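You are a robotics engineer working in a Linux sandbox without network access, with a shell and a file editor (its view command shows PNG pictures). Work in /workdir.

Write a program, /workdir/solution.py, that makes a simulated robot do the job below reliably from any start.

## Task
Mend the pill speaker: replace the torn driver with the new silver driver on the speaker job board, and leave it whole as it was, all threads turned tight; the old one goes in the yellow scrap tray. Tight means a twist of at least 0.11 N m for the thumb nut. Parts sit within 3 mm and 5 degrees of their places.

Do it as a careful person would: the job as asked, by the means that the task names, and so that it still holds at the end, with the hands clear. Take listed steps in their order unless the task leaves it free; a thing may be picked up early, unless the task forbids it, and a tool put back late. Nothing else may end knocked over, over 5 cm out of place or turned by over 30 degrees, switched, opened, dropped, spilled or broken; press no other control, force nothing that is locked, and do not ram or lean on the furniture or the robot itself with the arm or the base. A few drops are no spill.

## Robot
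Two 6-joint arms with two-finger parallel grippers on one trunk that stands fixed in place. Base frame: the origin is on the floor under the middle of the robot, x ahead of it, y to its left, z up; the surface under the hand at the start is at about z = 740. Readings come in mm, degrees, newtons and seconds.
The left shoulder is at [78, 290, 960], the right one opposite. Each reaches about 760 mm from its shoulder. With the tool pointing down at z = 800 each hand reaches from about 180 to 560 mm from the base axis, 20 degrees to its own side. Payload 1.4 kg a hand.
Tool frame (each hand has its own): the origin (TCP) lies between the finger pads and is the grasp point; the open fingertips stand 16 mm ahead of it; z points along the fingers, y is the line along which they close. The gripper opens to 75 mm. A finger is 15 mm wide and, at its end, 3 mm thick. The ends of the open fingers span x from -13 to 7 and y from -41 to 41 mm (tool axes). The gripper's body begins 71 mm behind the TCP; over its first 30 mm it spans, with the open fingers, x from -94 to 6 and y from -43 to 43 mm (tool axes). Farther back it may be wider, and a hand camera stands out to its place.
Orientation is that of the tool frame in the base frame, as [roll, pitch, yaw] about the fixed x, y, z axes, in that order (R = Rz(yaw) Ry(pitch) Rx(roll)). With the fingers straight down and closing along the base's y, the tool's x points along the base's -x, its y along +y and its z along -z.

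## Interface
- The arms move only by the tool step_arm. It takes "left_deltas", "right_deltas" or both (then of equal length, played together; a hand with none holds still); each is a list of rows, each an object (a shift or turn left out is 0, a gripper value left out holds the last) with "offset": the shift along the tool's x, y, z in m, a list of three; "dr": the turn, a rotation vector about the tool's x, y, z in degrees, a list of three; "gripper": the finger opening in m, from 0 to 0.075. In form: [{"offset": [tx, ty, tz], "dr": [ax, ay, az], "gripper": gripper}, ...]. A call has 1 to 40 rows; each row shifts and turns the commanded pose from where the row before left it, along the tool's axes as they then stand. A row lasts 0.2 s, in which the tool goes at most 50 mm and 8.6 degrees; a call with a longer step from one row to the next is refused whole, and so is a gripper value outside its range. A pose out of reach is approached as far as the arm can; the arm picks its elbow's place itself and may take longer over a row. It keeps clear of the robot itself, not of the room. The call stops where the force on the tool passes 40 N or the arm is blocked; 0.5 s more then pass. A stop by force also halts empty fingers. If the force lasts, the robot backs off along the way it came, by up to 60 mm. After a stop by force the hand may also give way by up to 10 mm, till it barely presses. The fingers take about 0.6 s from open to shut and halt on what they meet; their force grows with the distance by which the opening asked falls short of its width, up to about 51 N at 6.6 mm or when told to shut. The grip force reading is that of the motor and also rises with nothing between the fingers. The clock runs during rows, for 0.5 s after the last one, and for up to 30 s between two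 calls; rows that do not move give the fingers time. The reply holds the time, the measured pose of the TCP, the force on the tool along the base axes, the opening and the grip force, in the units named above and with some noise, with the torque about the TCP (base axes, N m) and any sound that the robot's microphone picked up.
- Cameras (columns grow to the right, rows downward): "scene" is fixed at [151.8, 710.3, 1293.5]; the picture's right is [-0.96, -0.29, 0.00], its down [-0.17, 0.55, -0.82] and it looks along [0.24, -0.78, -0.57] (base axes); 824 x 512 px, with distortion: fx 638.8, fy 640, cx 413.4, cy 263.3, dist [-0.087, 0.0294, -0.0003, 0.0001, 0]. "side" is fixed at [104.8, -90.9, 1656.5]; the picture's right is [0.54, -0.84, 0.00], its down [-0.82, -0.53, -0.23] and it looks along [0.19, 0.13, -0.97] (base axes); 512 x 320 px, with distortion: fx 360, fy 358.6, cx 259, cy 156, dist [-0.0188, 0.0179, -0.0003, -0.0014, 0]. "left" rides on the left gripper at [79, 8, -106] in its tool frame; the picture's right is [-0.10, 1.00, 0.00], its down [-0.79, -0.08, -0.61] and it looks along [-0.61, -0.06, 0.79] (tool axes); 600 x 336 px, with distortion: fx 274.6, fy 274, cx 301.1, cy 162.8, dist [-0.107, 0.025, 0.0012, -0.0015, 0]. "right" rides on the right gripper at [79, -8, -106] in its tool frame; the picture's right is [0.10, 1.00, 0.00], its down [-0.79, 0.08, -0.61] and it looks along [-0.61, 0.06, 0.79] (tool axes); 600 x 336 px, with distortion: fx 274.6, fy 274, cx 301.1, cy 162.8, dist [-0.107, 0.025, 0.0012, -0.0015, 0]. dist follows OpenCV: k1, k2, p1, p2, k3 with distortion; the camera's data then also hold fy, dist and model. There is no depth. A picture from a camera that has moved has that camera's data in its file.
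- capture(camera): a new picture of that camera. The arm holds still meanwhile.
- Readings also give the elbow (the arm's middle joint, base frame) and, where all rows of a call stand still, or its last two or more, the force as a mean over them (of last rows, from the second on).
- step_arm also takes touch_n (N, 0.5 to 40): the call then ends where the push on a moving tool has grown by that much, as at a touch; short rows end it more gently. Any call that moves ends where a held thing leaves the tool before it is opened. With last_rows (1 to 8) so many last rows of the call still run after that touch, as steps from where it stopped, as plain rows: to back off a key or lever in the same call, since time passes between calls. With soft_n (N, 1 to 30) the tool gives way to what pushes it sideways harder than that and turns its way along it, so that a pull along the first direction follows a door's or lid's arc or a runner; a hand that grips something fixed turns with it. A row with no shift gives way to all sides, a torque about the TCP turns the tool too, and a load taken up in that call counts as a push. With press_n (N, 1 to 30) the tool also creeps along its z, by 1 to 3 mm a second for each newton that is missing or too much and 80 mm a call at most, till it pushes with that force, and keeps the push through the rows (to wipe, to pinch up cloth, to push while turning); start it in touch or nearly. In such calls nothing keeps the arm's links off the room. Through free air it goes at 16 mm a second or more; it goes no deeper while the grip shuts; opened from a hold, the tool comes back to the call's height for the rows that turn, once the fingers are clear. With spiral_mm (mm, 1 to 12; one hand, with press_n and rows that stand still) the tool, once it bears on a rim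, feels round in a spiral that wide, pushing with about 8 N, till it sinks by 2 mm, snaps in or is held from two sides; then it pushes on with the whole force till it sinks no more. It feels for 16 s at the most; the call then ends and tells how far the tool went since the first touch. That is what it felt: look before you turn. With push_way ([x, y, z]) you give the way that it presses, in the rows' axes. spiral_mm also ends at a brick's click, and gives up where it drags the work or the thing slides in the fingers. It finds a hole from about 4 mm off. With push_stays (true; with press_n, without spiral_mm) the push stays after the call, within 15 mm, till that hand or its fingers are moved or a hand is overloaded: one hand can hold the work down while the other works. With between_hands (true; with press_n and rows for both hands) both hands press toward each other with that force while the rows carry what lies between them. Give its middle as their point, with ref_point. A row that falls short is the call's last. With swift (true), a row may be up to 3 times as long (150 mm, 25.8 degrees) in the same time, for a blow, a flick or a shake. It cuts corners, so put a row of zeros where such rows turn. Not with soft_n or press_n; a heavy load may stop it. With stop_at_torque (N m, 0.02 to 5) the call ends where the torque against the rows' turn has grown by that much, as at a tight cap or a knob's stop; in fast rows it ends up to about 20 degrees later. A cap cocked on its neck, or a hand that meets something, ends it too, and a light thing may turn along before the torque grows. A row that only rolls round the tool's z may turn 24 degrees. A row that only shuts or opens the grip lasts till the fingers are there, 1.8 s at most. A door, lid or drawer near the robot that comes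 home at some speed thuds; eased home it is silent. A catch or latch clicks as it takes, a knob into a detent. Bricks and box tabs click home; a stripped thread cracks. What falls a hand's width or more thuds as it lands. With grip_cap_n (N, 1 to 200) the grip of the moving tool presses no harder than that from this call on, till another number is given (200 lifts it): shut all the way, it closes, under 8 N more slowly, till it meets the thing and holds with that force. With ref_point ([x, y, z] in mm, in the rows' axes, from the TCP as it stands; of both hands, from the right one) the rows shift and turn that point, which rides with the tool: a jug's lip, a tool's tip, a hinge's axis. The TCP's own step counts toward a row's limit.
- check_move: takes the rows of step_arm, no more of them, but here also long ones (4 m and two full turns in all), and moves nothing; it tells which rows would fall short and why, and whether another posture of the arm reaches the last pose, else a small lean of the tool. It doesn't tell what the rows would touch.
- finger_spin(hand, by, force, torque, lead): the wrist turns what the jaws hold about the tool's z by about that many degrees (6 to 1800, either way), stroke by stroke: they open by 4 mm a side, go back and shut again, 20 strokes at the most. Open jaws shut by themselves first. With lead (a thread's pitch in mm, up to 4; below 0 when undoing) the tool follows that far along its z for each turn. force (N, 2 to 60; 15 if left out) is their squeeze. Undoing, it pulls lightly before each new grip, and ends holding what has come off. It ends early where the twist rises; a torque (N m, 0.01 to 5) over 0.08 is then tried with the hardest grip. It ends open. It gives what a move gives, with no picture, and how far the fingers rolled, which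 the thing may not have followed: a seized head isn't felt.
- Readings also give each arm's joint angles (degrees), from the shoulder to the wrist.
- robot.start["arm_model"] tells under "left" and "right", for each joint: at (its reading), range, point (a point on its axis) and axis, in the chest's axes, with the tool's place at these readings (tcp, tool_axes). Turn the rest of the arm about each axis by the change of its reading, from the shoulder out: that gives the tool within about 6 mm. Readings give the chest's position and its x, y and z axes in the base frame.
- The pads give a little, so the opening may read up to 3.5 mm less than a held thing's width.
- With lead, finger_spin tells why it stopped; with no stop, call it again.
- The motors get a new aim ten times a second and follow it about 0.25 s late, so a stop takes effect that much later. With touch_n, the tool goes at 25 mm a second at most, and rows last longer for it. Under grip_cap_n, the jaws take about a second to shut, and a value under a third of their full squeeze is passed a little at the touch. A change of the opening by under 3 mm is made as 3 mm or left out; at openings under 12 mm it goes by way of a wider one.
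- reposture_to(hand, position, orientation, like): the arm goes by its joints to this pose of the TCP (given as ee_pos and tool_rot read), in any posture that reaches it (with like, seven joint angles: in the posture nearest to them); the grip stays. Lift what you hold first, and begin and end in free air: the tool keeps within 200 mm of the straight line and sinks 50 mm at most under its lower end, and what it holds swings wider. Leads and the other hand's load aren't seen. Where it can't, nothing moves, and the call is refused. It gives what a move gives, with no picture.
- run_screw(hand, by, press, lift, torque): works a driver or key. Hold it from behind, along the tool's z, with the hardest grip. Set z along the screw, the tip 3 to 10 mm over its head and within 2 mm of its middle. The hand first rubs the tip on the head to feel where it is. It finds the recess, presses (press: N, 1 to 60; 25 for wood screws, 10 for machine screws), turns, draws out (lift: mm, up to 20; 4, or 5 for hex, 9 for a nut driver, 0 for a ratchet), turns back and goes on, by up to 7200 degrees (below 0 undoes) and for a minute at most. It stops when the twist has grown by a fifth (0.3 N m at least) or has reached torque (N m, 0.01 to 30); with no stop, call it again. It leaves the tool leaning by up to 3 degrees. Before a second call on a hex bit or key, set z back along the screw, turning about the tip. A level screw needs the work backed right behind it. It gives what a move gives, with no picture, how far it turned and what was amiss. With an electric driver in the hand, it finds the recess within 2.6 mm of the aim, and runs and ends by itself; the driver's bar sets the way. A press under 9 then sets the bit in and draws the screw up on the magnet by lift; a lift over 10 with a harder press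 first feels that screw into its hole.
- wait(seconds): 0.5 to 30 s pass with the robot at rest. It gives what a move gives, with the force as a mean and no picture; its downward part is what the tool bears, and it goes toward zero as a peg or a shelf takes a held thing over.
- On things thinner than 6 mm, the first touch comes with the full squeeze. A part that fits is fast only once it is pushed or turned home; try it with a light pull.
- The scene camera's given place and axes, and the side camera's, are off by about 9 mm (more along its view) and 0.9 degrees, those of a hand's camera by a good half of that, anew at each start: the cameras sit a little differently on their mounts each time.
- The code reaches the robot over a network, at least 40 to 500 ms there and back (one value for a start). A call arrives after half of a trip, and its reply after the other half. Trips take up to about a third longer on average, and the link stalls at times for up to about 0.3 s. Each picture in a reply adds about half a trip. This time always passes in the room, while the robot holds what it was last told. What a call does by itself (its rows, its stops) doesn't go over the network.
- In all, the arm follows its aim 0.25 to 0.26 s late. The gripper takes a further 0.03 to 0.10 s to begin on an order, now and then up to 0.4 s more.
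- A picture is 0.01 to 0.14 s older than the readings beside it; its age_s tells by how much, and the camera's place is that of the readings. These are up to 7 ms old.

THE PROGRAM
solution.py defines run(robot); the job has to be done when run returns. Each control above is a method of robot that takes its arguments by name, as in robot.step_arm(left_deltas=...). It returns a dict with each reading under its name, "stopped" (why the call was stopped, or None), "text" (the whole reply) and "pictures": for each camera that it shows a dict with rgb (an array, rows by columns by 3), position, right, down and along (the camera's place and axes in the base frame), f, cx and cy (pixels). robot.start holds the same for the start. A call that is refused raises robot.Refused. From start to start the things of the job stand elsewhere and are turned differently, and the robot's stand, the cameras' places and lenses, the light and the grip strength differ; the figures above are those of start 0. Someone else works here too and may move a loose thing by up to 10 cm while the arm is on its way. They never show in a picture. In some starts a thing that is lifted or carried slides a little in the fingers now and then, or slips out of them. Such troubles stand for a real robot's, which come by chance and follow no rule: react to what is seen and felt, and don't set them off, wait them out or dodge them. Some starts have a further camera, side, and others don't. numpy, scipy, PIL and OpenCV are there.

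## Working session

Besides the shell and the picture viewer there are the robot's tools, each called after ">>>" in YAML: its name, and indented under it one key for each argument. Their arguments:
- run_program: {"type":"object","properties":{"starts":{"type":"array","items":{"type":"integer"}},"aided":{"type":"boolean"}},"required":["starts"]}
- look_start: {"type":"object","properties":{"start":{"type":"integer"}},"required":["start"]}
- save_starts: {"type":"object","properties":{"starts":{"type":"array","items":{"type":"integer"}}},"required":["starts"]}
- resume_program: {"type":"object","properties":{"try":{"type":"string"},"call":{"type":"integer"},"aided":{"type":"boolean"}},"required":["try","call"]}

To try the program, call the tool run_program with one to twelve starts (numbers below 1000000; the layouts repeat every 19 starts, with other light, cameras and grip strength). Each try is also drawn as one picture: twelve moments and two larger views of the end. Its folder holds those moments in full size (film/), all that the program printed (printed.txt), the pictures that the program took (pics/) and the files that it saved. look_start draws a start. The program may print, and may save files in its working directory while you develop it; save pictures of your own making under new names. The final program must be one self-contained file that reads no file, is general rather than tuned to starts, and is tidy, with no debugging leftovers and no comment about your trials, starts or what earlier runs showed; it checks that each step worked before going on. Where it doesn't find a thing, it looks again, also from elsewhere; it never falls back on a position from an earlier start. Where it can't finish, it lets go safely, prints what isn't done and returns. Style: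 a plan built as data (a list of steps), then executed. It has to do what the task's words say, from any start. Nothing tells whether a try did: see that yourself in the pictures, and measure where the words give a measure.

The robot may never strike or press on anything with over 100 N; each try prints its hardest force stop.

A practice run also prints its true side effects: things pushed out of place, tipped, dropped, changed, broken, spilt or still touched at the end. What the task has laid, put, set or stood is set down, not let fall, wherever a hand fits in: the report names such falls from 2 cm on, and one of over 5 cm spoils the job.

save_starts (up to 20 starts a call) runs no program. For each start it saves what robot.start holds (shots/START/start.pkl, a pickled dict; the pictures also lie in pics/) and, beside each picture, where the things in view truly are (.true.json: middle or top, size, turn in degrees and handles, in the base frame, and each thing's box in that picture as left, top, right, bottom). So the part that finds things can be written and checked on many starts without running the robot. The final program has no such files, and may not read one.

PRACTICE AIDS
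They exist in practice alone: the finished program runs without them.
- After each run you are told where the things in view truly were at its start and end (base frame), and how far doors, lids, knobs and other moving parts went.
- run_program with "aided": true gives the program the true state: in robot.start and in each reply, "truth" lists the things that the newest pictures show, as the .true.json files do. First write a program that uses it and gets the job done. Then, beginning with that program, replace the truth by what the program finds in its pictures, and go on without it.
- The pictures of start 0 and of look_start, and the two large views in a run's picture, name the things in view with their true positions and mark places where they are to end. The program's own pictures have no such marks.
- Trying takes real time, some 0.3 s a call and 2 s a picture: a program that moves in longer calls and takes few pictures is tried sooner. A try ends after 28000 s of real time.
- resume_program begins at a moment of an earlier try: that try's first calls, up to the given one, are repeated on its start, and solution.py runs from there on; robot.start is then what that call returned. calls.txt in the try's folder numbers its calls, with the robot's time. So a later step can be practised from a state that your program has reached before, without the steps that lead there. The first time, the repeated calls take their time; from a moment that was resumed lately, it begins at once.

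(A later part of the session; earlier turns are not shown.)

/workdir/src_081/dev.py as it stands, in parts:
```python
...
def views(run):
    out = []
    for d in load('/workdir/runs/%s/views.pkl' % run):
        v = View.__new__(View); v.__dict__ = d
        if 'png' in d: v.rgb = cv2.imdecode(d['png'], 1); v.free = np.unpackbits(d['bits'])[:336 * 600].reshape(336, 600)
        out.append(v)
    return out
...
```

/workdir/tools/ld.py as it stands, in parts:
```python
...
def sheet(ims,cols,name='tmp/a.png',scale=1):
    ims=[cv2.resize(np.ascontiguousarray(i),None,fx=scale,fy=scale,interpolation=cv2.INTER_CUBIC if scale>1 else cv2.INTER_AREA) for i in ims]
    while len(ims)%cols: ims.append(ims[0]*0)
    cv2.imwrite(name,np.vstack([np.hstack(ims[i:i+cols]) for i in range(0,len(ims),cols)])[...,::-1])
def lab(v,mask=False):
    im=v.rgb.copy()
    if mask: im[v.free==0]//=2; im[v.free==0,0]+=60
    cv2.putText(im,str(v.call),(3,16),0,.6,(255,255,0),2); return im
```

```bash
cd /workdir && cat src/50_bench.py src/55_plan.py; cat src/dev.py
```

```text
# ---------------------------------------------------------------- the bench, and moving over it

SHELF_X = 182                       # the robot's own base plate stands out over the bench this far
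BODY = [(at(), (SHELF_X + 10, 600), 868), (at(78, 290), (60, 60), 1100), (at(78, -290), (60, 60), 1100)]
HOME = (270, 320, 960)
EASY = 20                           # so many mm or joint degrees to spare are enough


def placed_all(poses, points):
    return points @ np.swapaxes(poses[..., :3, :3], -1, -2) + poses[..., None, :3, 3]


def hand_points(opening):
    """The corners of the fingers, the gripper's body, its camera and the wrist, in the tool frame."""
    finger = np.array([[6, 3, 16], [-6, 3, 16], [5, 8, -12], [-25, 7, -6], [-49, 12, -32], [5, 22, -47]])
    side = np.vstack([finger + [0, opening / 2, 0], [[-94, 43, -71], [6, 55, -71], [100, 22, -95], [-44, 40, -190]]])
    return np.vstack([side, side * [1, -1, 1], [[0, 0, 16], [-49, 0, -32]]])


def beside(points, block):
    """How far points are from a block (pose, half length and width, top), seen from above."""
    pose, half, _ = block
    return norm((abs((points[..., :2] - pose[:2, 3]) @ pose[:2, :2]) - half).clip(0), axis=-1)


class Bench:
    """The two arms, and what is known of the things before them."""

    def __init__(self, robot):
        self.robot = robot
        self.left, self.right = self.arms = Arm(robot, "left"), Arm(robot, "right")
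        self.left.other, self.right.other = self.right, self.left
        self.parts, self.clutter, self.surroundings = make_parts(), [], []
        self.speaker, self.grille, self.tray = (self.parts[name] for name in ("speaker", "grille", "tray"))
        self.board = self.worker = self.holder = self.place = self.origin = None
        self.sightings, self.stands, self.barred = [], [], []

    def where(self, part):
        if part.held is not None:
            return next(arm for arm in self.arms if arm.part is part).pose @ part.held
        return self.where(self.speaker) @ part.seat if part.seated else part.pose

    def loose(self):
        return [part for part in self.parts.values() if not part.seated and part.held is None and part.pose is not None]

    def housed(self, part):
        """Whether a part is in or on the housing."""
        spot = placed(inv(self.speaker.pose), self.where(part)[:3, 3])
        return part is not self.speaker and abs(spot[0]) < 115 and abs(spot[1]) < 29

    def blocks(self, *skip, kept=False, unseen=True):
        """What stands on the board; with kept, also the spots kept for parts; with unseen, what may stand round it."""
        things = [(part, part.pose) for part in self.loose() if not (self.speaker in skip and self.housed(part))]
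        if kept:
            things += [(part, part.spot) for part in self.parts.values() if part.spot is not None]
        return BODY + self.clutter + self.surroundings * unseen + [
            (pose, np.array(part.size[:2]) / 2, pose[2, 3] + part.size[2]) for part, pose in things if part not in skip]

    @staticmethod
    def room(points, blocks):
        """The least clearance of each set of points; being above a block counts threefold."""
        return np.min([np.maximum(beside(points, block), 3 * (points[..., 2] - block[2])).min(-1)
                       for block in blocks], 0)

    def reach(self, arm, tools, blocks, opening=75, hover=0):
        """What a hand has to spare at each tool pose: in its joints, round it, and for its camera's sight."""
        other = (at(HOME[0], -arm.sign * HOME[1]), (110, 80), 2000)
        ease = np.minimum(EASY, 2 * (placed_all(tools, arm.given_mount[None, :3, 3])[:, 0, 0] - SHELF_X + 12))
        ease = np.minimum(ease, arm.sign * placed_all(tools, WRIST[None])[:, 0, 1] + HOME[1] - 165)
        ease[abs(wrapped(heading_of(tools) - arm.bearing(tools[:, :3, 3]))) > 125] = -90
        ease[(hand_points(opening) @ tools[:, 2, :3].T).min(0) + tools[:, 2, 3] < BOARD - 3] = -90
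        for pose in (pose for side, pose in self.barred if side == arm.side):
            near = norm(tools[:, :2, 3] - pose[:2, 3], axis=1) + abs(wrapped(heading_of(tools) - heading_of(pose))) < 45
            ease[near] = np.minimum(ease[near], 1)
        for measure in (lambda poses: self.room(placed_all(poses, hand_points(opening)), blocks + [other]),
                        lambda poses: arm.solve(poses)[1], lambda poses: arm.solve(raised(poses, hover))[1] + 6):
            good = ease >= 0
            if good.any():
                ease[good] = np.minimum(ease[good], measure(tools[good]))
        return np.where(ease > 0, ease, -90)

    def travel(self, arm, goal, grip=None):
        """Take a hand to a pose, with the other one out of the way."""
        if arm.other.part is None:
            self.park(arm.other)
        self.cross(arm, goal, grip)

    def cross(self, arm, goal, grip=None):
        """Go to a pose over all that is in the way; what is carried stays as low as it can."""
        if arm.unsure:
            arm.reset()
        part, body = arm.part, hand_points(75)
        speed, margin = (45, 30) if part is None else (20, 12)
        if part is not None:
            length, width, _ = part.size
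            under = [[x, y, -part.sag] for x in np.linspace(-length / 2, length / 2, 7) for y in (-width / 2, width / 2)]
            body = np.vstack([body, placed(part.held, under)])
        poses = np.array([arm.pose] + arm.line(arm.pose, goal, speed))
        for _ in range(2):
            points = placed_all(poses, body)
            floor = np.full(points.shape[:2], BOARD + (-4 if part is self.speaker else 18))
            for block in self.blocks():
                floor = np.where(beside(points, block) < 20, np.maximum(floor, block[2]), floor)
            lifts = ndi.maximum_filter1d((floor + margin - points[..., 2]).max(1).clip(0), 3)
            poses = arm.drawn_in(raised(poses, lifts))
        try:
            arm.move(*poses, *arm.drawn_in(goal[None]), speed=speed * 1.2, grip=grip, free=part is not self.speaker)
        except Blocked:
            self.barred.append((arm.side, goal))
            raise

    def park(self, arm):
        if not arm.parked:
            self.cross(arm, hand_at(HOME[0], arm.sign * HOME[1], HOME[2]))
            arm.parked = True

    @staticmethod
    def pushes(joints, forces):
        """The arguments of step_arm for both hands to push with forces, at joints; both are given by arm."""
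        rows = {arm.side + "_deltas": arm.pushing(joints[arm], force) for arm, force in forces.items()}
        length = max(map(len, rows.values())) + 2
        return {name: part + [STILL] * (length - len(part)) for name, part in rows.items()}

    def push_both(self, joints, forces):
        """Push with both hands at once; returns what was heard."""
        reply = self.left.call(self.robot.step_arm, **self.pushes(joints, forces))
        heard = reply["text"].partition("heard: ")[2].partition("\n")[0]
        if reply["stopped"] and "pop" not in heard:
            raise Trouble(f"the arms {reply['stopped'].split(';')[0]}")
        return heard

    def keep_clear(self, joints, forces):
        """Whether the arms' aims would keep clear of each other in such a push."""
        aims = self.left.aim, self.right.aim
        text = self.robot.check_move(**self.pushes(joints, forces))["text"]
        self.left.aim, self.right.aim = aims
        return "other arm" not in text


# ---------------------------------------------------------------- choosing places, arms and grasps

Way = namedtuple("Way", "ease arm grasp pose jaws", defaults=[None])     # jaws: width and opening, if not as usual
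# The two hands at the grille, in the speaker's frame: as close together as they can be, and farther apart.
STANCES = [(hand_at(-38 - 3 * k, 0, 18, 0, 30), hand_at(40 + 3 * k, 0, 51, 180, 49 + 2 * k)) for k in range(4)]
(HOLD, PULL), HOLD_OUT, PULL_OUT = STANCES[0], at(-35, 0, 65), at(30, 0, 40)


def effort(start, poses):
    """What a carry from a pose to each of some poses costs, in units of ease."""
    return norm(poses[:, :2, 3] - start[:2, 3], axis=1) / 80 + abs(wrapped(yaw_of(poses) - yaw_of(start))) / 60


class Planner(Eyes):
    """Where the speaker is worked on, where its parts wait, and which hand takes them how."""

    def __init__(self, robot):
        super().__init__(robot)
        self.pending = [self.parts[name] for name in ("grille", "gasket", "plate", "torn driver", "new driver",
                                                      "first nut", "second nut")]     # these may yet need a spot
        self.horizon = 655      # so far from its shoulder, an arm can still look into the grille's holes

    def spots(self, part, blocks):
        """The free poses for a part on the board, and the room round each."""
        (pose, half), step = self.board, 15 if part.long else 20
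        grid = np.meshgrid(*(np.arange(-size, size, step) for size in half), np.arange(0, 360, 15 if part.long else 30))
        poses, (spine, radius) = pose @ at(grid[0].ravel(), grid[1].ravel(), 0, grid[2].ravel()), part.spine()
        points = placed_all(poses, spine)
        room = np.minimum(self.room(points, blocks) - radius, self.inside(points).min(-1) - radius + 12)
        return poses[room > 4], room[room > 4]

    def ways(self, part, poses, host=None):
        """For each arm and grasp that can hold a part at one of the poses, in a host or on the board: the best."""
        blocks, housed, found = self.blocks(part, host), host is self.speaker, {}
        for arm in [self.worker] if housed else self.arms:
            for heading in part.headings:
                for lean in (0,) if housed else (0, 15, 28):
                    grasp = part.grasp(heading, lean)
                    ease = self.reach(arm, poses @ grasp, blocks, part.opening, part.hover) - lean / 4
                    if housed and "driver" in part.name:
                        ease[abs(wrapped(heading_of(poses @ grasp) - yaw_of(host.pose), 180)) > 45] = -90
                    if ease.max() > -10:
                        found[arm.side, heading, lean] = Way(ease.max(), arm, grasp, poses[ease.argmax()])
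        return found

    def takers(self, part):
        """The ways of taking a part from where it is."""
        if part is self.grille and part.seated:
            _, holder, frame = self.pull()
            return {"pull": Way(EASY, holder.other, inv(self.where(part)) @ frame @ PULL, None)}
        return self.ways(part, self.where(part)[None], self.speaker if self.housed(part) else None)

    def givers(self, part):
        """The ways of bringing a part to where it belongs in the end."""
        if part.name == "torn driver":
            return self.ways(part, self.tray.pose @ at(z=4, yaw=np.arange(0, 360, 30)), self.tray)
        seat = self.parts["torn driver"].seat if part.seat is None else part.seat
        turns = [0] if part.long else np.arange(0, 360, 90)
        return self.ways(part, self.speaker.pose @ seat @ at(yaw=turns), self.speaker)

    def resting_place(self, part, takers, givers, kept=True):
        """The best spot that one of the takers reaches and one of the givers too, as a way; None if there is none.

        With kept, it stays off the spots that are kept for other parts."""
        blocks = self.blocks(part, kept=kept)
        spots, room = self.spots(part, blocks)
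        if not (len(spots) and takers and givers):
            return None
        tables = {}
        for key, way in {**takers, **givers}.items():
            tables[key] = self.reach(way.arm, spots @ way.grasp, blocks, part.opening, part.hover)
        there, onward = (np.array([np.minimum(way.ease, tables[key]) for key, way in ways.items()])
                         for ways in (takers, givers))
        ease = np.minimum(room, np.minimum(there.max(0), onward.max(0)))
        costs = effort(self.where(part), spots) + (0 if part.spot is None else effort(part.spot, spots).clip(0, 1.5))
        best = (ease + (room.clip(0, 45) + there.max(0) + onward.max(0)) / 8 - costs).argmax()
        way = list(takers.values())[there[:, best].argmax()]
        return way._replace(ease=ease[best], pose=spots[best]) if ease[best] > -10 else None

    def last_resort(self, part, givers):
        """A way of taking a part that lies badly, by any handle, leaning more and closer to things; or None."""
        blocks, leans = self.blocks(part, self.housed(part) and self.speaker, unseen=False), np.arange(-24, 37, 12)
        found = []
        for arm, (heading, along, across) in product(self.arms, part.handles()):
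            grasps = np.array([part.grasp(heading, lean, along) for lean in leans])
            tools = self.where(part) @ grasps
            eases = self.reach(arm, tools, blocks, across + 13, part.hover)
            eases -= (abs(along) + abs(leans) + 200 * abs(tools[:, 2, 1])) / 15
            found.append(Way(eases.max(), arm, grasps[eases.argmax()], None, (across, across + 13)))
        return next((way for way in sorted(found, key=lambda way: -way.ease) if way.ease > -30
                     and self.resting_place(part, {"odd": way._replace(ease=EASY)}, givers, False)), None)

    @staticmethod
    def direct(takers, givers):
        """The best way that both takes a part and brings it to its place, or None."""
        shared = [way._replace(ease=min(way.ease, takers[key].ease)) for key, way in givers.items() if key in takers]
        return max(shared, key=lambda way: way.ease, default=None)

    def allot(self, order):
        """Keep a spot for each part that will need one, in that order; returns the ease of the tightest."""
        routes = [(part, self.takers(part), self.givers(part)) for part in order]
        for _ in range(2):
            eases = [EASY]
            for part, takers, givers in routes:
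                way = self.direct(takers, givers) if "driver" in part.name else None
                if way is None or way.ease < 6:
                    way = self.resting_place(part, takers, givers)
                    part.spot = None if way is None else way.pose
                    eases.append(-90 if way is None else way.ease if part.long else way.ease + 10)
                else:
                    part.spot = None
            if min(eases) >= EASY - 2 or min(eases) < -10:
                break
        return min(eases)

    def keep_spots(self, spots=None):
        for part in self.pending:
            part.spot = spots and spots[part.name]

    def kept_spots(self):
        return {part.name: part.spot for part in self.pending}

    def reallot(self):
        """See that the kept spots still do, else allot them anew in other orders; returns the ease of the tightest."""
        long, small = ([part for part in self.pending if part.long == kind] for kind in (True, False))
        results = [(self.allot(self.pending), self.kept_spots())]
        for order in permutations(long):
            if results[-1][0] > 6:
                break
            self.keep_spots()
            results.append((self.allot([*order, *small]), self.kept_spots()))
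        ease, spots = max(results, key=lambda result: result[0])
        self.keep_spots(spots)
        return ease

    def pulls(self, places):
        """For either arm as the holder: the ease of drawing the grille off at each place, and the frames for it."""
        blocks = self.blocks(self.speaker)
        for holder in self.arms:
            frames = places @ at(yaw=180 * (places[:, 1, 0] * holder.sign > 0))
            eases = [self.reach(holder, frames @ HOLD, blocks), self.reach(holder, frames @ HOLD_OUT @ HOLD, blocks) + 6,
                     self.reach(holder.other, frames @ PULL, blocks, hover=60),
                     self.reach(holder.other, frames @ PULL_OUT @ PULL, blocks) + 6]
            yield np.min(eases, 0), holder, frames

    def pull(self):
        options = [(ease[0], holder, frames[0]) for ease, holder, frames in self.pulls(self.speaker.pose[None])]
        return max(options, key=lambda option: (option[0] > 0) * (30 * (option[1] is self.holder) + option[0]))

    def carries(self, places):
        """For each place, the best way of carrying the speaker there, and its ease."""
        speaker, blocks = self.speaker, self.blocks(self.speaker)
        ways = [way for way in self.takers(speaker).values() if way.arm.learned]
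        table = np.array([np.minimum(way.ease, self.reach(way.arm, places @ way.grasp, blocks, hover=speaker.hover))
                          for way in ways] + [np.full(len(places), -90)])
        return [(ways + [None])[index] for index in table.argmax(0)], table.max(0)

    def choose_place(self):
        """Choose the place for the speaker, the arm that works in it, and the spots for its parts."""
        start, blocks = self.speaker.pose, self.blocks(self.speaker)
        places, room = self.spots(self.speaker, blocks)
        near = abs(wrapped(yaw_of(places) - yaw_of(start))) < 70
        places, room = np.vstack([start[None], places[near]]), np.r_[EASY, room[near]]
        costs = effort(start, places) + 3 * (np.arange(len(places)) > 0)
        room[1:] = np.minimum(room[1:], self.carries(places[1:])[1] + 12)
        for arm in (arm for arm in self.arms if not arm.learned):
            room = np.minimum(room, (self.horizon - norm(places[:, :2, 3] - arm.chain.points[0, :2], axis=1)) / 2)
        studs = placed_all(places, np.array([[x, 0, 63] for x in STUDS])).reshape(-1, 3)
        pulls = [(ease, holder) for ease, holder, _ in self.pulls(places)] if self.grille in self.pending else [(EASY, None)]
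        options = []
        for worker in self.arms:
            sweeps = self.reach(worker, hand_at(*studs.T, worker.bearing(studs)), blocks, 36, 47).reshape(-1, 2).min(1)
            for ease, holder in pulls:
                ease = np.minimum(np.minimum(room, sweeps), ease)
                options += [(ease[k] - costs[k], ease[k], k, worker, holder) for k in np.nonzero(ease > 3)[0]]
        tried = []
        for bound, ease, k, self.worker, self.holder in sorted(options, key=lambda option: -option[0]):
            if len(tried) == 14 or tried and bound < max(item[0] for item in tried) + 1:
                break
            if not any(effort(place, places[k:k + 1])[0] < 0.6 and roles == (self.worker, self.holder)
                       for _, place, roles, _ in tried):
                self.speaker.pose = places[k]
                self.keep_spots()
                ease = min(ease, self.allot(self.pending))
                tried.append((ease - costs[k], places[k], (self.worker, self.holder), self.kept_spots()))
        self.speaker.pose = start
        if not tried:
            raise Trouble("there is no room to work on the speaker")
        _, place, (self.worker, self.holder), spots = max(tried, key=lambda item: item[0])
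        self.keep_spots(spots)
        return place


# ---------------------------------------------------------------- development only
import pickle, io, zlib, traceback, sys, time as _time, builtins
np.set_printoptions(precision=1, suppress=True, linewidth=200)
LOGF = None
def log(*a):
    global LOGF
    if LOGF is None: LOGF = open('log.txt', 'w')
    builtins.print(*a, file=LOGF, flush=True)
class Proxy:
    def __init__(s, robot, calls=0):
        s.r, s.start, s.Refused, s.calls, s.log, s.truth, s.time, s.last = robot, robot.start, robot.Refused, calls, [], {}, 0, robot.start
        s.keep(robot.start)
    def keep(s, rep):
        s.time = rep.get('time', s.time)
        if 'left_ee_pos' in rep: s.last = rep
        if rep.get('truth') is not None: s.truth = rep['truth']
    def __getattr__(s, name):
        if name.startswith('__') or name == 'r': raise AttributeError(name)
        f = getattr(s.r, name)
        def call(**kw):
            s.calls += 1
            rep = f(**kw); s.keep(rep)
            if name not in ('capture', 'check_move') and (rep.get('stopped') or extra(rep)): log('   !', s.calls, name, rep.get('stopped'), extra(rep))
            return rep
        return call
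def extra(rep): return [l for l in rep['text'].split('\n') if l and not l.startswith(('right_', 'chest', 'left_', 'time', 'stops so')) and 'joints allow' not in l]
VIEWS, MOVES, FITS = [], [], []
_look = Arm.look
def look(self):
    v = _look(self); v.call = self.robot.calls; v.truth = self.robot.truth; v.width = self.width
    d = {k: x for k, x in v.__dict__.items() if k not in ('log', 'rgb', 'free')}
    d['png'] = cv2.imencode('.png', v.rgb)[1]; d['bits'] = np.packbits(v.free)
    VIEWS.append(d); return v
Arm.look = look
def tru(robot, name, near=None):
    c = [t for t in robot.truth if name in t['name']]
    if near is not None: c.sort(key=lambda t: norm(np.array(t['centre'][:2]) - near[:2]))
    return c[0] if c else None
def short(t): return '%s %s %s %s' % (t['name'].split()[-1] if 'driver' != t['name'].split()[-1] else t['name'][:4], [round(x, 1) for x in t['centre']], round(t['yaw'], 1), t.get('tilt'))
def tr(robot, *only):
    log('    T:', '; '.join(short(t) for t in robot.truth if any(o in t['name'] for o in only)))
def dump(o, name):
    class Q(pickle.Pickler):
        def persistent_id(s, x):
            if isinstance(x, Proxy): return 'robot'
            if isinstance(x, type) and globals().get(x.__name__) is x and x.__name__ not in ('Rotation', 'cKDTree'): return 'class ' + x.__name__
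    with open(name, 'wb') as f: Q(f).dump(o)
def load(name, robot=None):
    class U(pickle.Unpickler):
        def persistent_load(s, i): return robot if i == 'robot' else globals()[i[6:]]
    return U(open(name, 'rb')).load()
def views(run):
    out = []
    for d in load('/workdir/runs/%s/views.pkl' % run):
        v = View.__new__(View); v.__dict__ = d
        if 'png' in d: v.rgb = cv2.imdecode(d['png'], 1); v.free = np.unpackbits(d['bits'])[:336 * 600].reshape(336, 600)
        out.append(v)
    return out
View.__getattr__ = lambda s, n: s.__dict__.setdefault('log', np.log(s.rgb.astype(np.float32) + 30)) if n == 'log' else object.__getattribute__(s, n)
def drawn(v, pose, solids, im=None, k=3, colour=(255, 0, 255)):
    if im is None: im = cv2.resize(v.rgb, None, fx=k, fy=k, interpolation=cv2.INTER_CUBIC)
    for s in solids:
        px = outline(v, pose, s)[1]
        for p, ok in zip(px, v.shows(px)):
            if ok: cv2.circle(im, tuple(np.round((p + .5) * k - .5).astype(int).tolist()), 1 if k > 1.9 else 0, colour, -1)
    return im
def crop(im, v, point, half=60, k=3):
    c = (v.pixels(point) * k).astype(int); h = half * k
    return np.pad(im, ((2 * h, 2 * h), (2 * h, 2 * h), (0, 0)))[max(c[1] + h, 0):max(c[1] + h, 0) + 2 * h, max(c[0] + h, 0):max(c[0] + h, 0) + 2 * h]
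_send = Arm.send
def send(self, rows, rest=1, **o):
    q0 = self.joints
    try: return _send(self, rows, rest, **o)
    finally:
        r = self.robot.last
        MOVES.append(dict(arm=self.side, call=self.robot.calls, t=self.robot.time, q0=q0, q=self.joints, aim=self.aim, way=getattr(self, 'way', None), n=len(rows), rest=rest, o=o, F=r[self.side + '_contact_force'], M=r[self.side + '_moment'], w=self.width, f=r[self.side + '_finger_force'], stop=r.get('stopped'), pose=self.pose, friction=self.friction, droop=self.droop,
                          who='/'.join(f.name for f in traceback.extract_stack()[-6:-1] if f.name not in ('attempt', 'run', 'traced', 'move'))))
Arm.send = send
_fit_shape, LAST, ALL = fit_shape, [None, 0], []
def fit_shape(*a, **k):
    LAST[:] = _fit_shape(*a, **k); ALL[:] = ALL[-3:] + [tuple(LAST)]; return tuple(LAST)
_match = Eyes.match
def match(self, view, part, guess, *a, **k):
    LAST[:] = None, 0
    pose = _match(self, view, part, guess, *a, **k)
    if isinstance(self.robot, Proxy):
        holes = self.shows_holes(part); got = pose if holes or pose is not None else LAST[0]; LAST[1] = next((g for p, g in ALL if p is pose), LAST[1]); ALL.clear()
        FITS.append(dict(call=view.call, name=part.name, guess=guess, pose=got, edges=[Edge(slab(230, 58, 29, part.size[2]))] if holes else self.edges(part), agree=LAST[1], free=np.packbits(view.free), a=a, k=k))
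        log('      c%d %s %s%s %s' % (view.call, view.arm[0], part.name, ' (held)' if part.held is not None else '', 'NONE' if pose is None else ''), *([] if got is None else [got[:3, 3], '%.1f' % yaw_of(got), 'd', gap(guess, got), 'ag %.2f' % LAST[1]]))
    return pose
Eyes.match = match
def trace(cls, *names):
    for name in names:
        def wrap(f, name=name):
            def traced(self, *a, **k):
                if not isinstance(self.robot, Proxy): return f(self, *a, **k)
                t0 = _time.process_time()
                what = [x.name if isinstance(x, Part) else x.side if isinstance(x, Arm) else '%s ease %.0f' % (x.arm.side, x.ease) if isinstance(x, Way) else '%s %.0f' % (x[:3, 3], yaw_of(x)) for x in a if isinstance(x, (Part, Arm, Way)) or isinstance(x, np.ndarray) and x.shape == (4, 4)]
                log('  %s c%d t%.0f' % (name, self.robot.calls, self.robot.time), *what)
                r = f(self, *a, **k)
                if name in ('search', 'reallot'): log('    ->', r, 'cpu %.1f' % (_time.process_time() - t0), *([a[0].pose[:3, 3], '%.0f' % yaw_of(a[0].pose)] if a else []))
                if name == 'choose_place': log('    ->', r[:2, 3], '%.0f' % yaw_of(r), 'worker', self.worker.side, 'holder', self.holder and self.holder.side, 'cpu %.1f' % (_time.process_time() - t0))
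                if name in ('put', 'fit', 'screw', 'press_home', 'unscrew'): tr(self.robot, 'nut', 'driver', 'plate', 'housing', 'grille')
                return r
            return traced
        setattr(cls, name, wrap(getattr(cls, name)))
trace(Hands, 'pick', 'put', 'insert', 'fit', 'pull_grille', 'press_home', 'unscrew', 'screw', 'start_nut', 'comes_off', 'choose_place', 'search', 'survey', 'reallot', 'learn_arms')
trace(Job, 'regroup')
_wiggle = Hands.wiggle
def wiggle(arm, middle):
    z = arm.pose[2, 3]; r = _wiggle(arm, middle); log('      c%d wiggle h %.1f %.1f %.1f' % (arm.robot.calls, z - middle[2, 3], MOVES[-2]['pose'][2, 3] - middle[2, 3], arm.pose[2, 3] - middle[2, 3])); return r
Hands.wiggle = staticmethod(wiggle)
_reset = Arm.reset
def reset(self):
    if not self.unsure: log('      c%d reset %s lag' % (self.robot.calls, self.side), self.aim - self.balance(self.joints, self.load)[0])
    _reset(self)
Arm.reset = reset
_calibrate = Eyes.calibrate
def calibrate(self):
    r = _calibrate(self)
    if isinstance(self.robot, Proxy): log('      c%d cal %s n%d worst %.1f' % (self.robot.calls, self.sightings[-1][0][0], len(self.sightings), r), self.stands[-1])
    return r
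Eyes.calibrate = calibrate
def finish(): dump(VIEWS, 'views.pkl'); dump(MOVES, 'moves.pkl'); dump(FITS, 'fits.pkl')
def mark(b, name):
    dump(b, name + '.pkl'); log('==== %s call %d t %.0f cpu %.0f' % (name, b.robot.calls, b.robot.time, _time.process_time()))
_init = Trouble.__init__
def trouble_init(self, *a):
    _init(self, *a)
    if LOGF: log('   TROUBLE', *a, ' @', '/'.join('%s:%d' % (f.name, f.lineno) for f in traceback.extract_stack()[-9:-1] if f.name not in ('attempt', 'run', 'traced', 'steps')))
Trouble.__init__ = trouble_init
def steps(job, first=0, last=99, tries=6):
    try:
        for index, (words, action, *names) in list(enumerate(PLAN))[first:last]:
            mark(job, 's%02d' % index); log('#', words)
            if not job.attempt(action, *[job.parts[n] for n in names], tries=tries):
                print('FAILED at', index, words, 'call', job.robot.calls)
                return False
            finish()
        print('DONE call', job.robot.calls, 't', job.robot.time)
    except Exception:
        log(traceback.format_exc()); print(traceback.format_exc()[-400:])
    finally:
        mark(job, 'end'); finish()
def wake_any(robot, pattern, pkl):
    import glob, re
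    found = []
    for f in glob.glob('/workdir/runs/%s/log.txt' % pattern):
        m = re.search(r'==== %s call (\d+) t (\d+)' % pkl, open(f).read())
        if m:
            run = f.split('/')[-2]; b = load('/workdir/runs/%s/%s.pkl' % (run, pkl), None)
            d = abs(float(m[2]) - robot.start.get('time', float(m[2])))
            for side, p in robot.start['pictures'].items():
                if side in ('left', 'right'):
                    a = getattr(b, side); d += norm((a.chain.forward(a.joints)[0] @ a.given_mount)[:3, 3] - p['position'])
            found.append((d, run, int(m[1])))
    d, run, call = min(found); print('woke', run, call, round(d, 1))
    return wake(robot, run, pkl, call)
def wake(robot, run, pkl, call):
    robot = Proxy(robot, call); b = load('/workdir/runs/%s/%s.pkl' % (run, pkl), robot)
    b.__dict__.setdefault('horizon', 655)
    for a in b.arms: a.__dict__.setdefault('former_aim', a.aim)
    for k, q in make_parts().items(): b.parts[k].edges = q.edges; b.parts[k].slack = q.slack; b.parts[k].flat = q.flat; b.parts[k].__dict__.setdefault('sag', 0.0)
    if 'left_ee_pos' in robot.start:
        for a in b.arms: a.note(robot.start)
    return b
_push_both = Bench.push_both
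def push_both(self, joints, forces):
    try: return _push_both(self, joints, forces)
    finally:
        if isinstance(self.robot, Proxy): log('      c%d push' % self.robot.calls, *['%s F%s at %s w%.1f' % (a.side[0], f, gap(a.base @ a.chain.forward(a.links(joints[a]))[0], a.pose), a.width) for a, f in forces.items()])
Bench.push_both = push_both
_stance = Hands.stance
def stance(self, holder, frame):
    r = _stance(self, holder, frame); log('      stance', r[0][0, 3], r[2]); return r
Hands.stance = stance
```

```bash
cd /workdir && sed -n 196,250p runs/081_start67/log.txt | cut -c1-230
```

```text
  reallot c380 t803
    -> 20 cpu 0.0
  fit c380 t803 plate
  pick c380 t803 plate left ease 20
      c382 l plate  [530.8 309.4 748.4] 120.4 d [ 0.6 -0.4 -1.   0.1 -0.1 -0. ] ag 0.75
      c386 l plate  [530.7 309.4 748.4] 120.5 d [-0.1 -0.   0.   0.1 -0.2  0.1] ag 0.84
      c389 l plate (held)  [531.3 308.6 748.7] 120.4 d [-0.  -0.2 -0.3  0.2 -0.4  0. ] ag 0.83
  insert c390 t820 left [ 0.   0.  40.7] 0
   ! 391 step_arm stopped in row 16 (left hand): the held thing left the tool; the commanded pose is now the measured one ['stopped in row 16 (left hand): the held thing left the tool; the commanded pose is now the measured one']
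   TROUBLE the left arm stopped in row 16 (left hand): the held thing left the tool  @ fit:1717/insert:1692/travel:951/cross:972/move:684/send:2184/send:665
  regroup c391 t825
  search c394 t827 torn driver
    -> True cpu 1.2 [548.6 109.3 759.5] 44
  search c396 t829 plate
    -> True cpu 3.2 [367.1  16.4 783.5] 63
  search c400 t837 second nut
    -> True cpu 0.1 [332.  309.1 748.9] 1
  search c402 t841 first nut
    -> True cpu 0.1 [351.4 248.2 748.8] 1
  search c404 t843 grille
      c406 l grille  [437.7 294.9 748.6] 121.1 d [ 0.5  0.1 -0.4  0.2  0.2  0.1] ag 0.00
    -> True cpu 0.1 [437.7 294.9 748.6] 121
  search c406 t846 speaker
    -> True cpu 0.4 [367.2  17.4 749. ] 64
  survey c408 t849
  reallot c429 t878
    -> 20 cpu 0.0
  fit c429 t878 plate
  pick c429 t878 plate left ease 20
      c432 l plate  [367.9  15.7 783.5] 63.3 d [ 0.8 -0.7 -0.   0.2 -0.2 -0.1] ag 0.60
      c436 l plate  [367.8  16.  784.1] 63.5 d [-0.   0.3  0.6  0.3  0.1  0.2] ag 0.58
   TROUBLE the fingers missed the plate  @ put_in:2015/fit:1715/fetch:1648/pick:1577/close_on:1591
  regroup c438 t897
      c438 reset left lag [ 0.   1.5  0.9 -1.1  0.3  0.3]
      c440 reset right lag [ 0.   0.3 -0.4  0.9  0.3 -0.4]
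  search c442 t901 torn driver
    -> True cpu 1.2 [547.7 109.5 759. ] 45
  search c444 t904 plate
    -> True cpu 1.6 [369.2  16.7 783.6] 64
  search c446 t907 second nut
    -> True cpu 0.1 [332.1 309.9 748.9] 1
  search c448 t912 first nut
    -> True cpu 0.1 [351.5 249.4 748.9] 1
  search c450 t914 grille
      c452 l grille  [437.5 295.7 748.6] 121.1 d [-0.2  0.8 -0.4  0.3  0.1  0. ] ag 0.00
    -> True cpu 0.1 [437.5 295.7 748.6] 121
  search c452 t916 speaker
    -> True cpu 0.4 [366.5  16.6 749.2] 63
  survey c454 t919
  reallot c475 t949
    -> 20 cpu 0.0
  fit c475 t949 plate
  pick c475 t949 plate left ease 20
      c478 l plate  [368.   15.5 783.4] 63.8 d [-1.2 -1.2 -0.2 -0.  -0.  -0.1] ag 0.63
      c480 l plate  [368.1  15.5 784.1] 63.7 d [ 0.1 -0.1  0.7 -0.   0.3 -0.1] ag 0.60
```

```bash
cd /workdir && sed -n 192,240p runs/081_start69/log.txt | cut -c1-230; cat tools/fs.py tools/ld.py
```

```text
# put the new driver in
  reallot c398 t853
    -> 20 cpu 0.0
  fit c398 t853 new driver
  pick c398 t853 new driver left ease 11
      c400 l new driver  [528.9 343.3 749.9] 134.0 d [ 0.9 -0.5  0.4  0.  -0.  -0.2] ag 0.82
      c402 l new driver  [528.6 343.5 750.1] 134.2 d [-0.3  0.2  0.1  0.   0.   0.2] ag 0.71
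      c405 l new driver (held)  [528.6 343.5 750.2] 134.0 d [-0.3  0.3  0.2 -0.   0.1  0.1] ag 0.74
  insert c406 t866 left [47.8  0.  13.6] 0
   ! 407 step_arm stopped in row 8 (left hand): the held thing left the tool; the commanded pose is now the measured one ['stopped in row 8 (left hand): the held thing left the tool; the commanded pose is now the measured one']
   TROUBLE the left arm stopped in row 8 (left hand): the held thing left the tool  @ fit:1717/insert:1692/travel:951/cross:972/move:684/send:2184/send:665
  regroup c407 t870
  search c410 t872 new driver
    -> False cpu 8.9 [484.4 299.1 824. ] 121
  search c427 t917 torn driver
    -> True cpu 1.2 [365.8  -7.  759.7] 91
  search c429 t922 gasket
    -> True cpu 1.4 [ 365.4 -116.9  749.6] 17
  search c431 t925 plate
    -> True cpu 1.6 [516.5 166.5 747.8] 92
  search c434 t932 second nut
    -> True cpu 0.1 [327.7 236.3 748.8] 2
  search c436 t937 first nut
    -> True cpu 0.1 [323.5 433.2 748.9] 2
  search c438 t940 grille
      c440 l grille  [388.6 371.6 750. ] -148.4 d [-0.3  1.1  1.   0.5  0.6  0.1] ag 0.00
    -> True cpu 0.1 [388.6 371.6 750. ] -148
  search c440 t942 speaker
    -> True cpu 0.4 [441.1 162.2 748.6] 93
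  survey c442 t945
  reallot c463 t976
    -> 20 cpu 0.0
  fit c463 t976 new driver
  pick c463 t976 new driver left ease 20
      c466 l new driver NONE [485.9 292.7 823.9] 123.0 d [ 1.5 -6.4 -0.1 -0.   0.   1.6] ag 0.14
   TROUBLE the new driver isn't where it was  @ put_in:2015/fit:1715/fetch:1648/pick:1562/see:1265
  regroup c466 t983
      c466 reset left lag [ 0.4  1.5 -0.7  0.6  0.6 -0.5]
      c468 reset right lag [-0.4  0.6 -0.8  0.7  0.3 -0.8]
  search c469 t986 new driver
    -> False cpu 8.7 [484.4 299.1 824. ] 121
  search c486 t1031 torn driver
    -> True cpu 1.1 [365.9  -7.6 759.8] 91
  search c488 t1035 gasket
    -> True cpu 1.2 [ 365.4 -117.8  749.5] 17
  search c490 t1039 plate
      c492 reset left lag [ 0.2  2.5 -3.3  2.   0.5 -0.2]
    -> True cpu 1.5 [516.5 166.5 747.8] 92
  search c495 t1048 second nut
# fs.py run cols scale calls... : pictures with fit (magenta)
import sys
exec(open('tools/ld.py').read())
vs={v.call:v for v in views(sys.argv[1])}; F=load('runs/%s/fits.pkl'%sys.argv[1]); ims=[]
k=float(sys.argv[3])
for c in map(int,sys.argv[4:]):
    v=vs[c]; im=cv2.resize(lab(v),None,fx=k,fy=k,interpolation=cv2.INTER_CUBIC)
    for f in F:
        if f['call']==c:
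            v.free=np.unpackbits(f['free'])[:336*600].reshape(336,600)
            if f['pose'] is None: drawn(v,f['guess'],f['edges'],im,k,(255,255,0))
            else: drawn(v,f['pose'],f['edges'],im,k)
    ims.append(im)
sheet(ims,int(sys.argv[2]))
import glob
for f in sorted(glob.glob('/workdir/src/[0-9]*.py'))+['/workdir/src/dev.py']: exec(compile(open(f).read(),f,'exec'))
np.set_printoptions(precision=2)
def sheet(ims,cols,name='tmp/a.png',scale=1):
    ims=[cv2.resize(np.ascontiguousarray(i),None,fx=scale,fy=scale,interpolation=cv2.INTER_CUBIC if scale>1 else cv2.INTER_AREA) for i in ims]
    while len(ims)%cols: ims.append(ims[0]*0)
    cv2.imwrite(name,np.vstack([np.hstack(ims[i:i+cols]) for i in range(0,len(ims),cols)])[...,::-1])
def lab(v,mask=False):
    im=v.rgb.copy()
    if mask: im[v.free==0]//=2; im[v.free==0,0]+=60
    cv2.putText(im,str(v.call),(3,16),0,.6,(255,255,0),2); return im
```

```bash
cd /workdir && python - <<'E'
exec(open('tools/ld.py').read())
for r,a,b in (('081_start67',394,437),('081_start69',405,428)):
    vs=[v for v in views(r) if a<=v.call<=b]
    print(r,[v.call for v in vs])
    for v in vs[-1:]:
        for t in v.truth: print({k:t[k] for k in t if k!='box'} if ('plate' in t['name'] or 'new' in t['name'] or 'gasket' in t['name']) else '',end='')
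    print()
v1={v.call:v for v in views('081_start67')}; v2={v.call:v for v in views('081_start69')}
sheet([lab(v1[c]) for c in (398,400,432,436)]+[lab(v2[c]) for c in sorted(v2) if 410<c<428][:8],3)
E
```

```text
081_start67 [396, 398, 400, 402, 404, 406, 408, 410, 412, 414, 416, 418, 421, 423, 425, 427, 429, 432, 436]
{'name': 'driver gasket', 'centre': [369.0, 15.0, 787.0], 'size': [212.0, 50.0, 5.0], 'yaw': -117.0, 'tilt': 0, 'foot_top_z': [785.0, 790.0]}{'name': 'clamp plate', 'centre': [462.0, 124.0, 777.0], 'size': [212.0, 50.0, 13.0], 'yaw': -91.0, 'tilt': 13, 'foot_top_z': [747.0, 806.0]}
081_start69 [405, 412, 414, 416, 418, 420, 422, 424, 427]
{'name': 'driver gasket', 'centre': [362.0, -119.0, 751.0], 'size': [212.0, 50.0, 5.0], 'yaw': -162.0, 'tilt': 0, 'foot_top_z': [749.0, 754.0]}{'name': 'clamp plate', 'centre': [515.0, 166.0, 755.0], 'size': [212.0, 50.0, 13.0], 'yaw': -88.0, 'tilt': 0, 'foot_top_z': [749.0, 762.0]}
```

View /workdir/tmp/a.png

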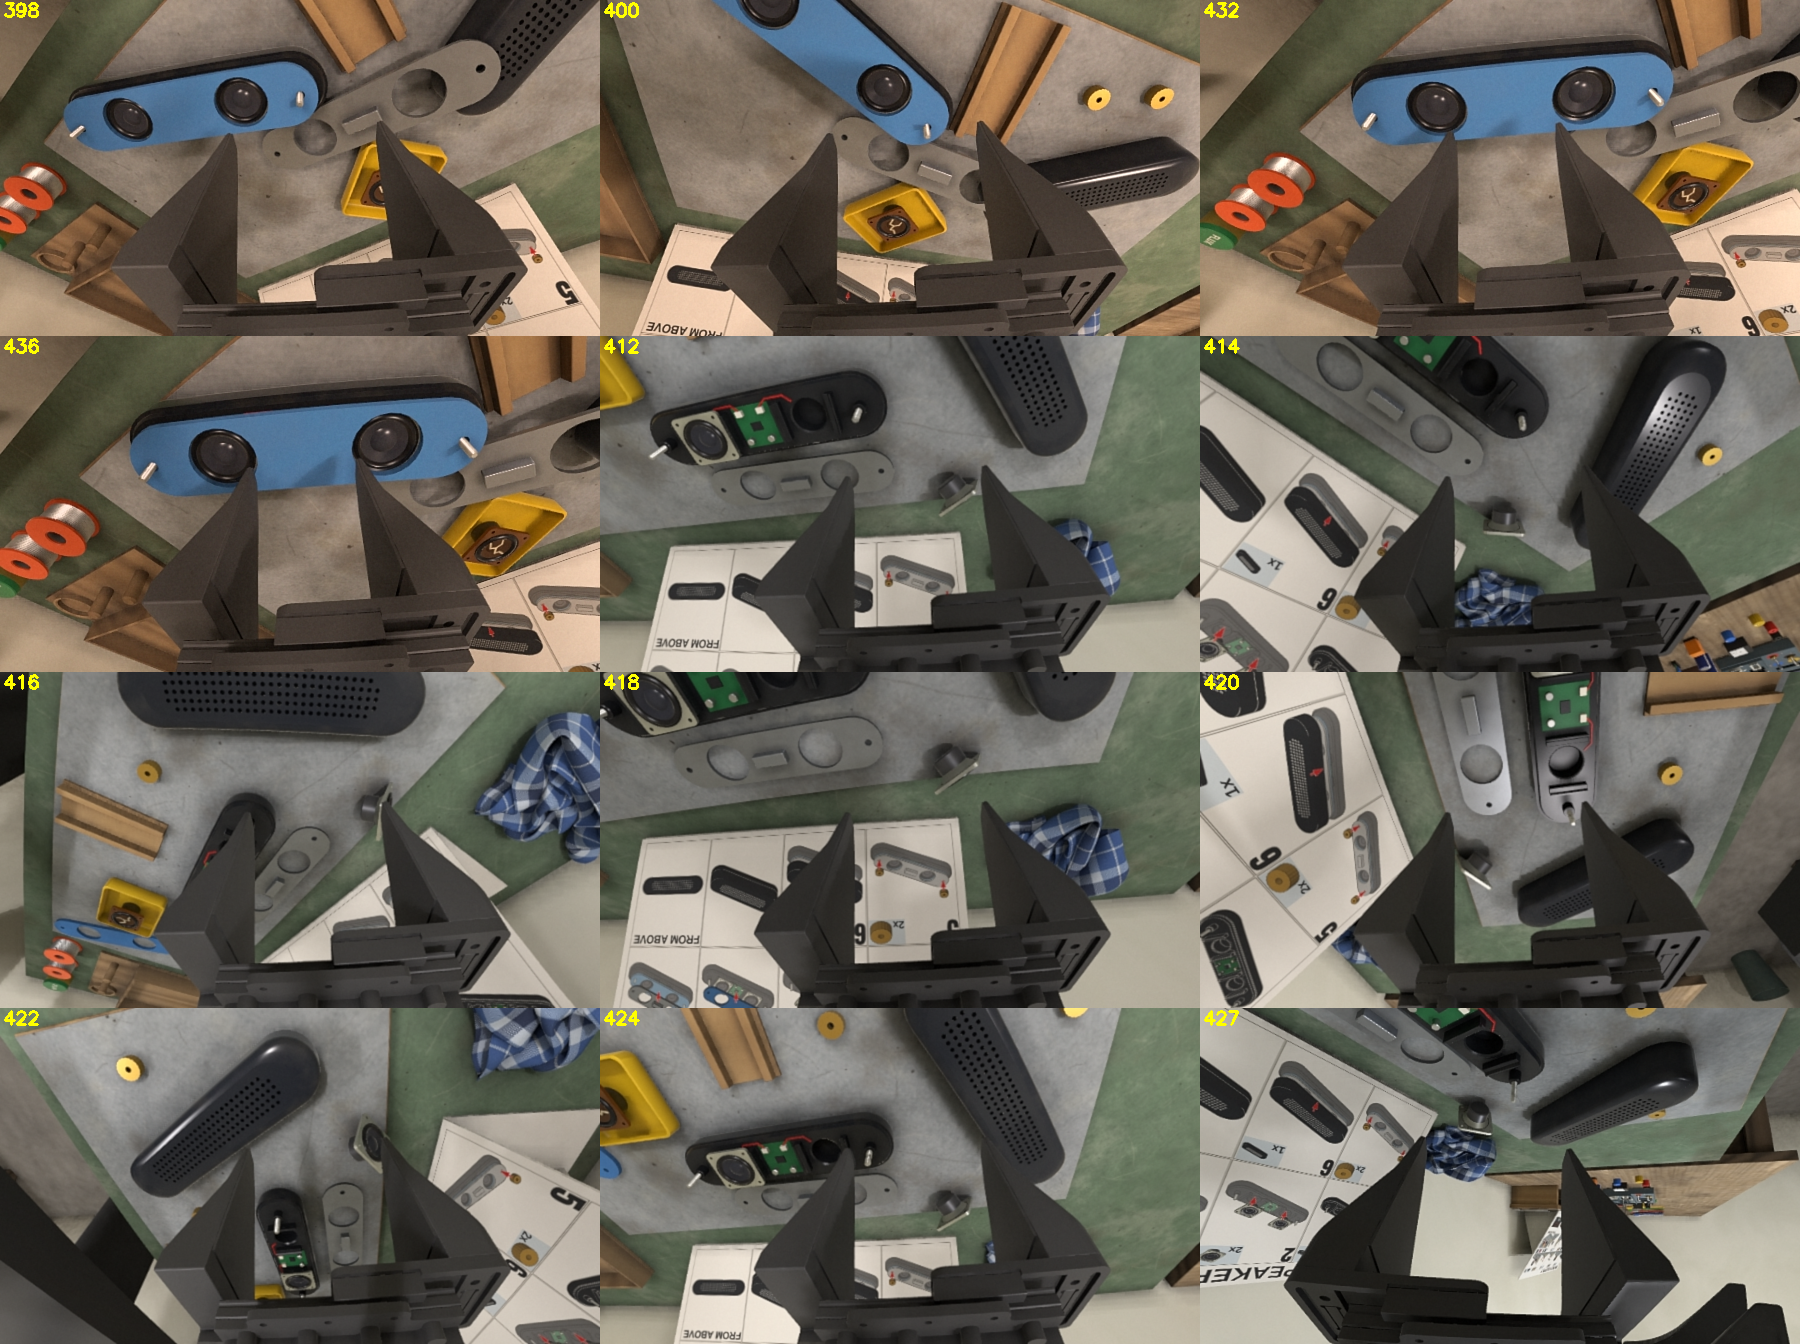

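```bash
cd /workdir && for d in runs/0[4-8]*_start*; do if grep -q "==== s00" $d/log.txt 2>/dev/null; then s=$(grep -c "==== s" $d/log.txt); e=$(awk '/^# /{step=$0} /TROUBLE.*(left the tool|slipped out)/{printf "[%s | %s] ", step, $NF}' $d/log.txt | sed 's/:[0-9]*//g; s/\/send\/send//g' | cut -c1-260); echo "$(basename $d) $s $e"; fi; done | awk '{if (NF>2) print; else n++} END{print n, "without"}' | head -50
```

```text
042_start3 11 [# put the torn driver into the scrap tray | scrap/put/travel/cross/move] 
045_start8 19 [# screw the first thumb nut tight | put_in/screw/stroke] 
045_start9 19 [# put the torn driver into the scrap tray | scrap/put/travel/cross/move] 
067_start22 19 [# screw the first thumb nut tight | put_in/screw/stroke] 
067_start30 6 [# unscrew the first thumb nut | take_out/unscrew/comes_off/move] [# unscrew the first thumb nut | take_out/unscrew/stroke] 
075_start39 9 [# take the gasket out | take_out/pick/rise/move] 
081_start57 20 [# screw the first thumb nut tight | put_in/screw/stroke] 
081_start60 20 [# put the new driver in | fit/fetch/pick/rise/move] 
081_start66 20 [# screw the first thumb nut tight | put_in/screw/stroke] 
081_start67 14 [# put the clamp plate back | fit/insert/travel/cross/move] 
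081_start69 12 [# put the torn driver into the scrap tray | scrap/put/travel/cross/move] [# put the new driver in | fit/insert/travel/cross/move] 
45 without
```

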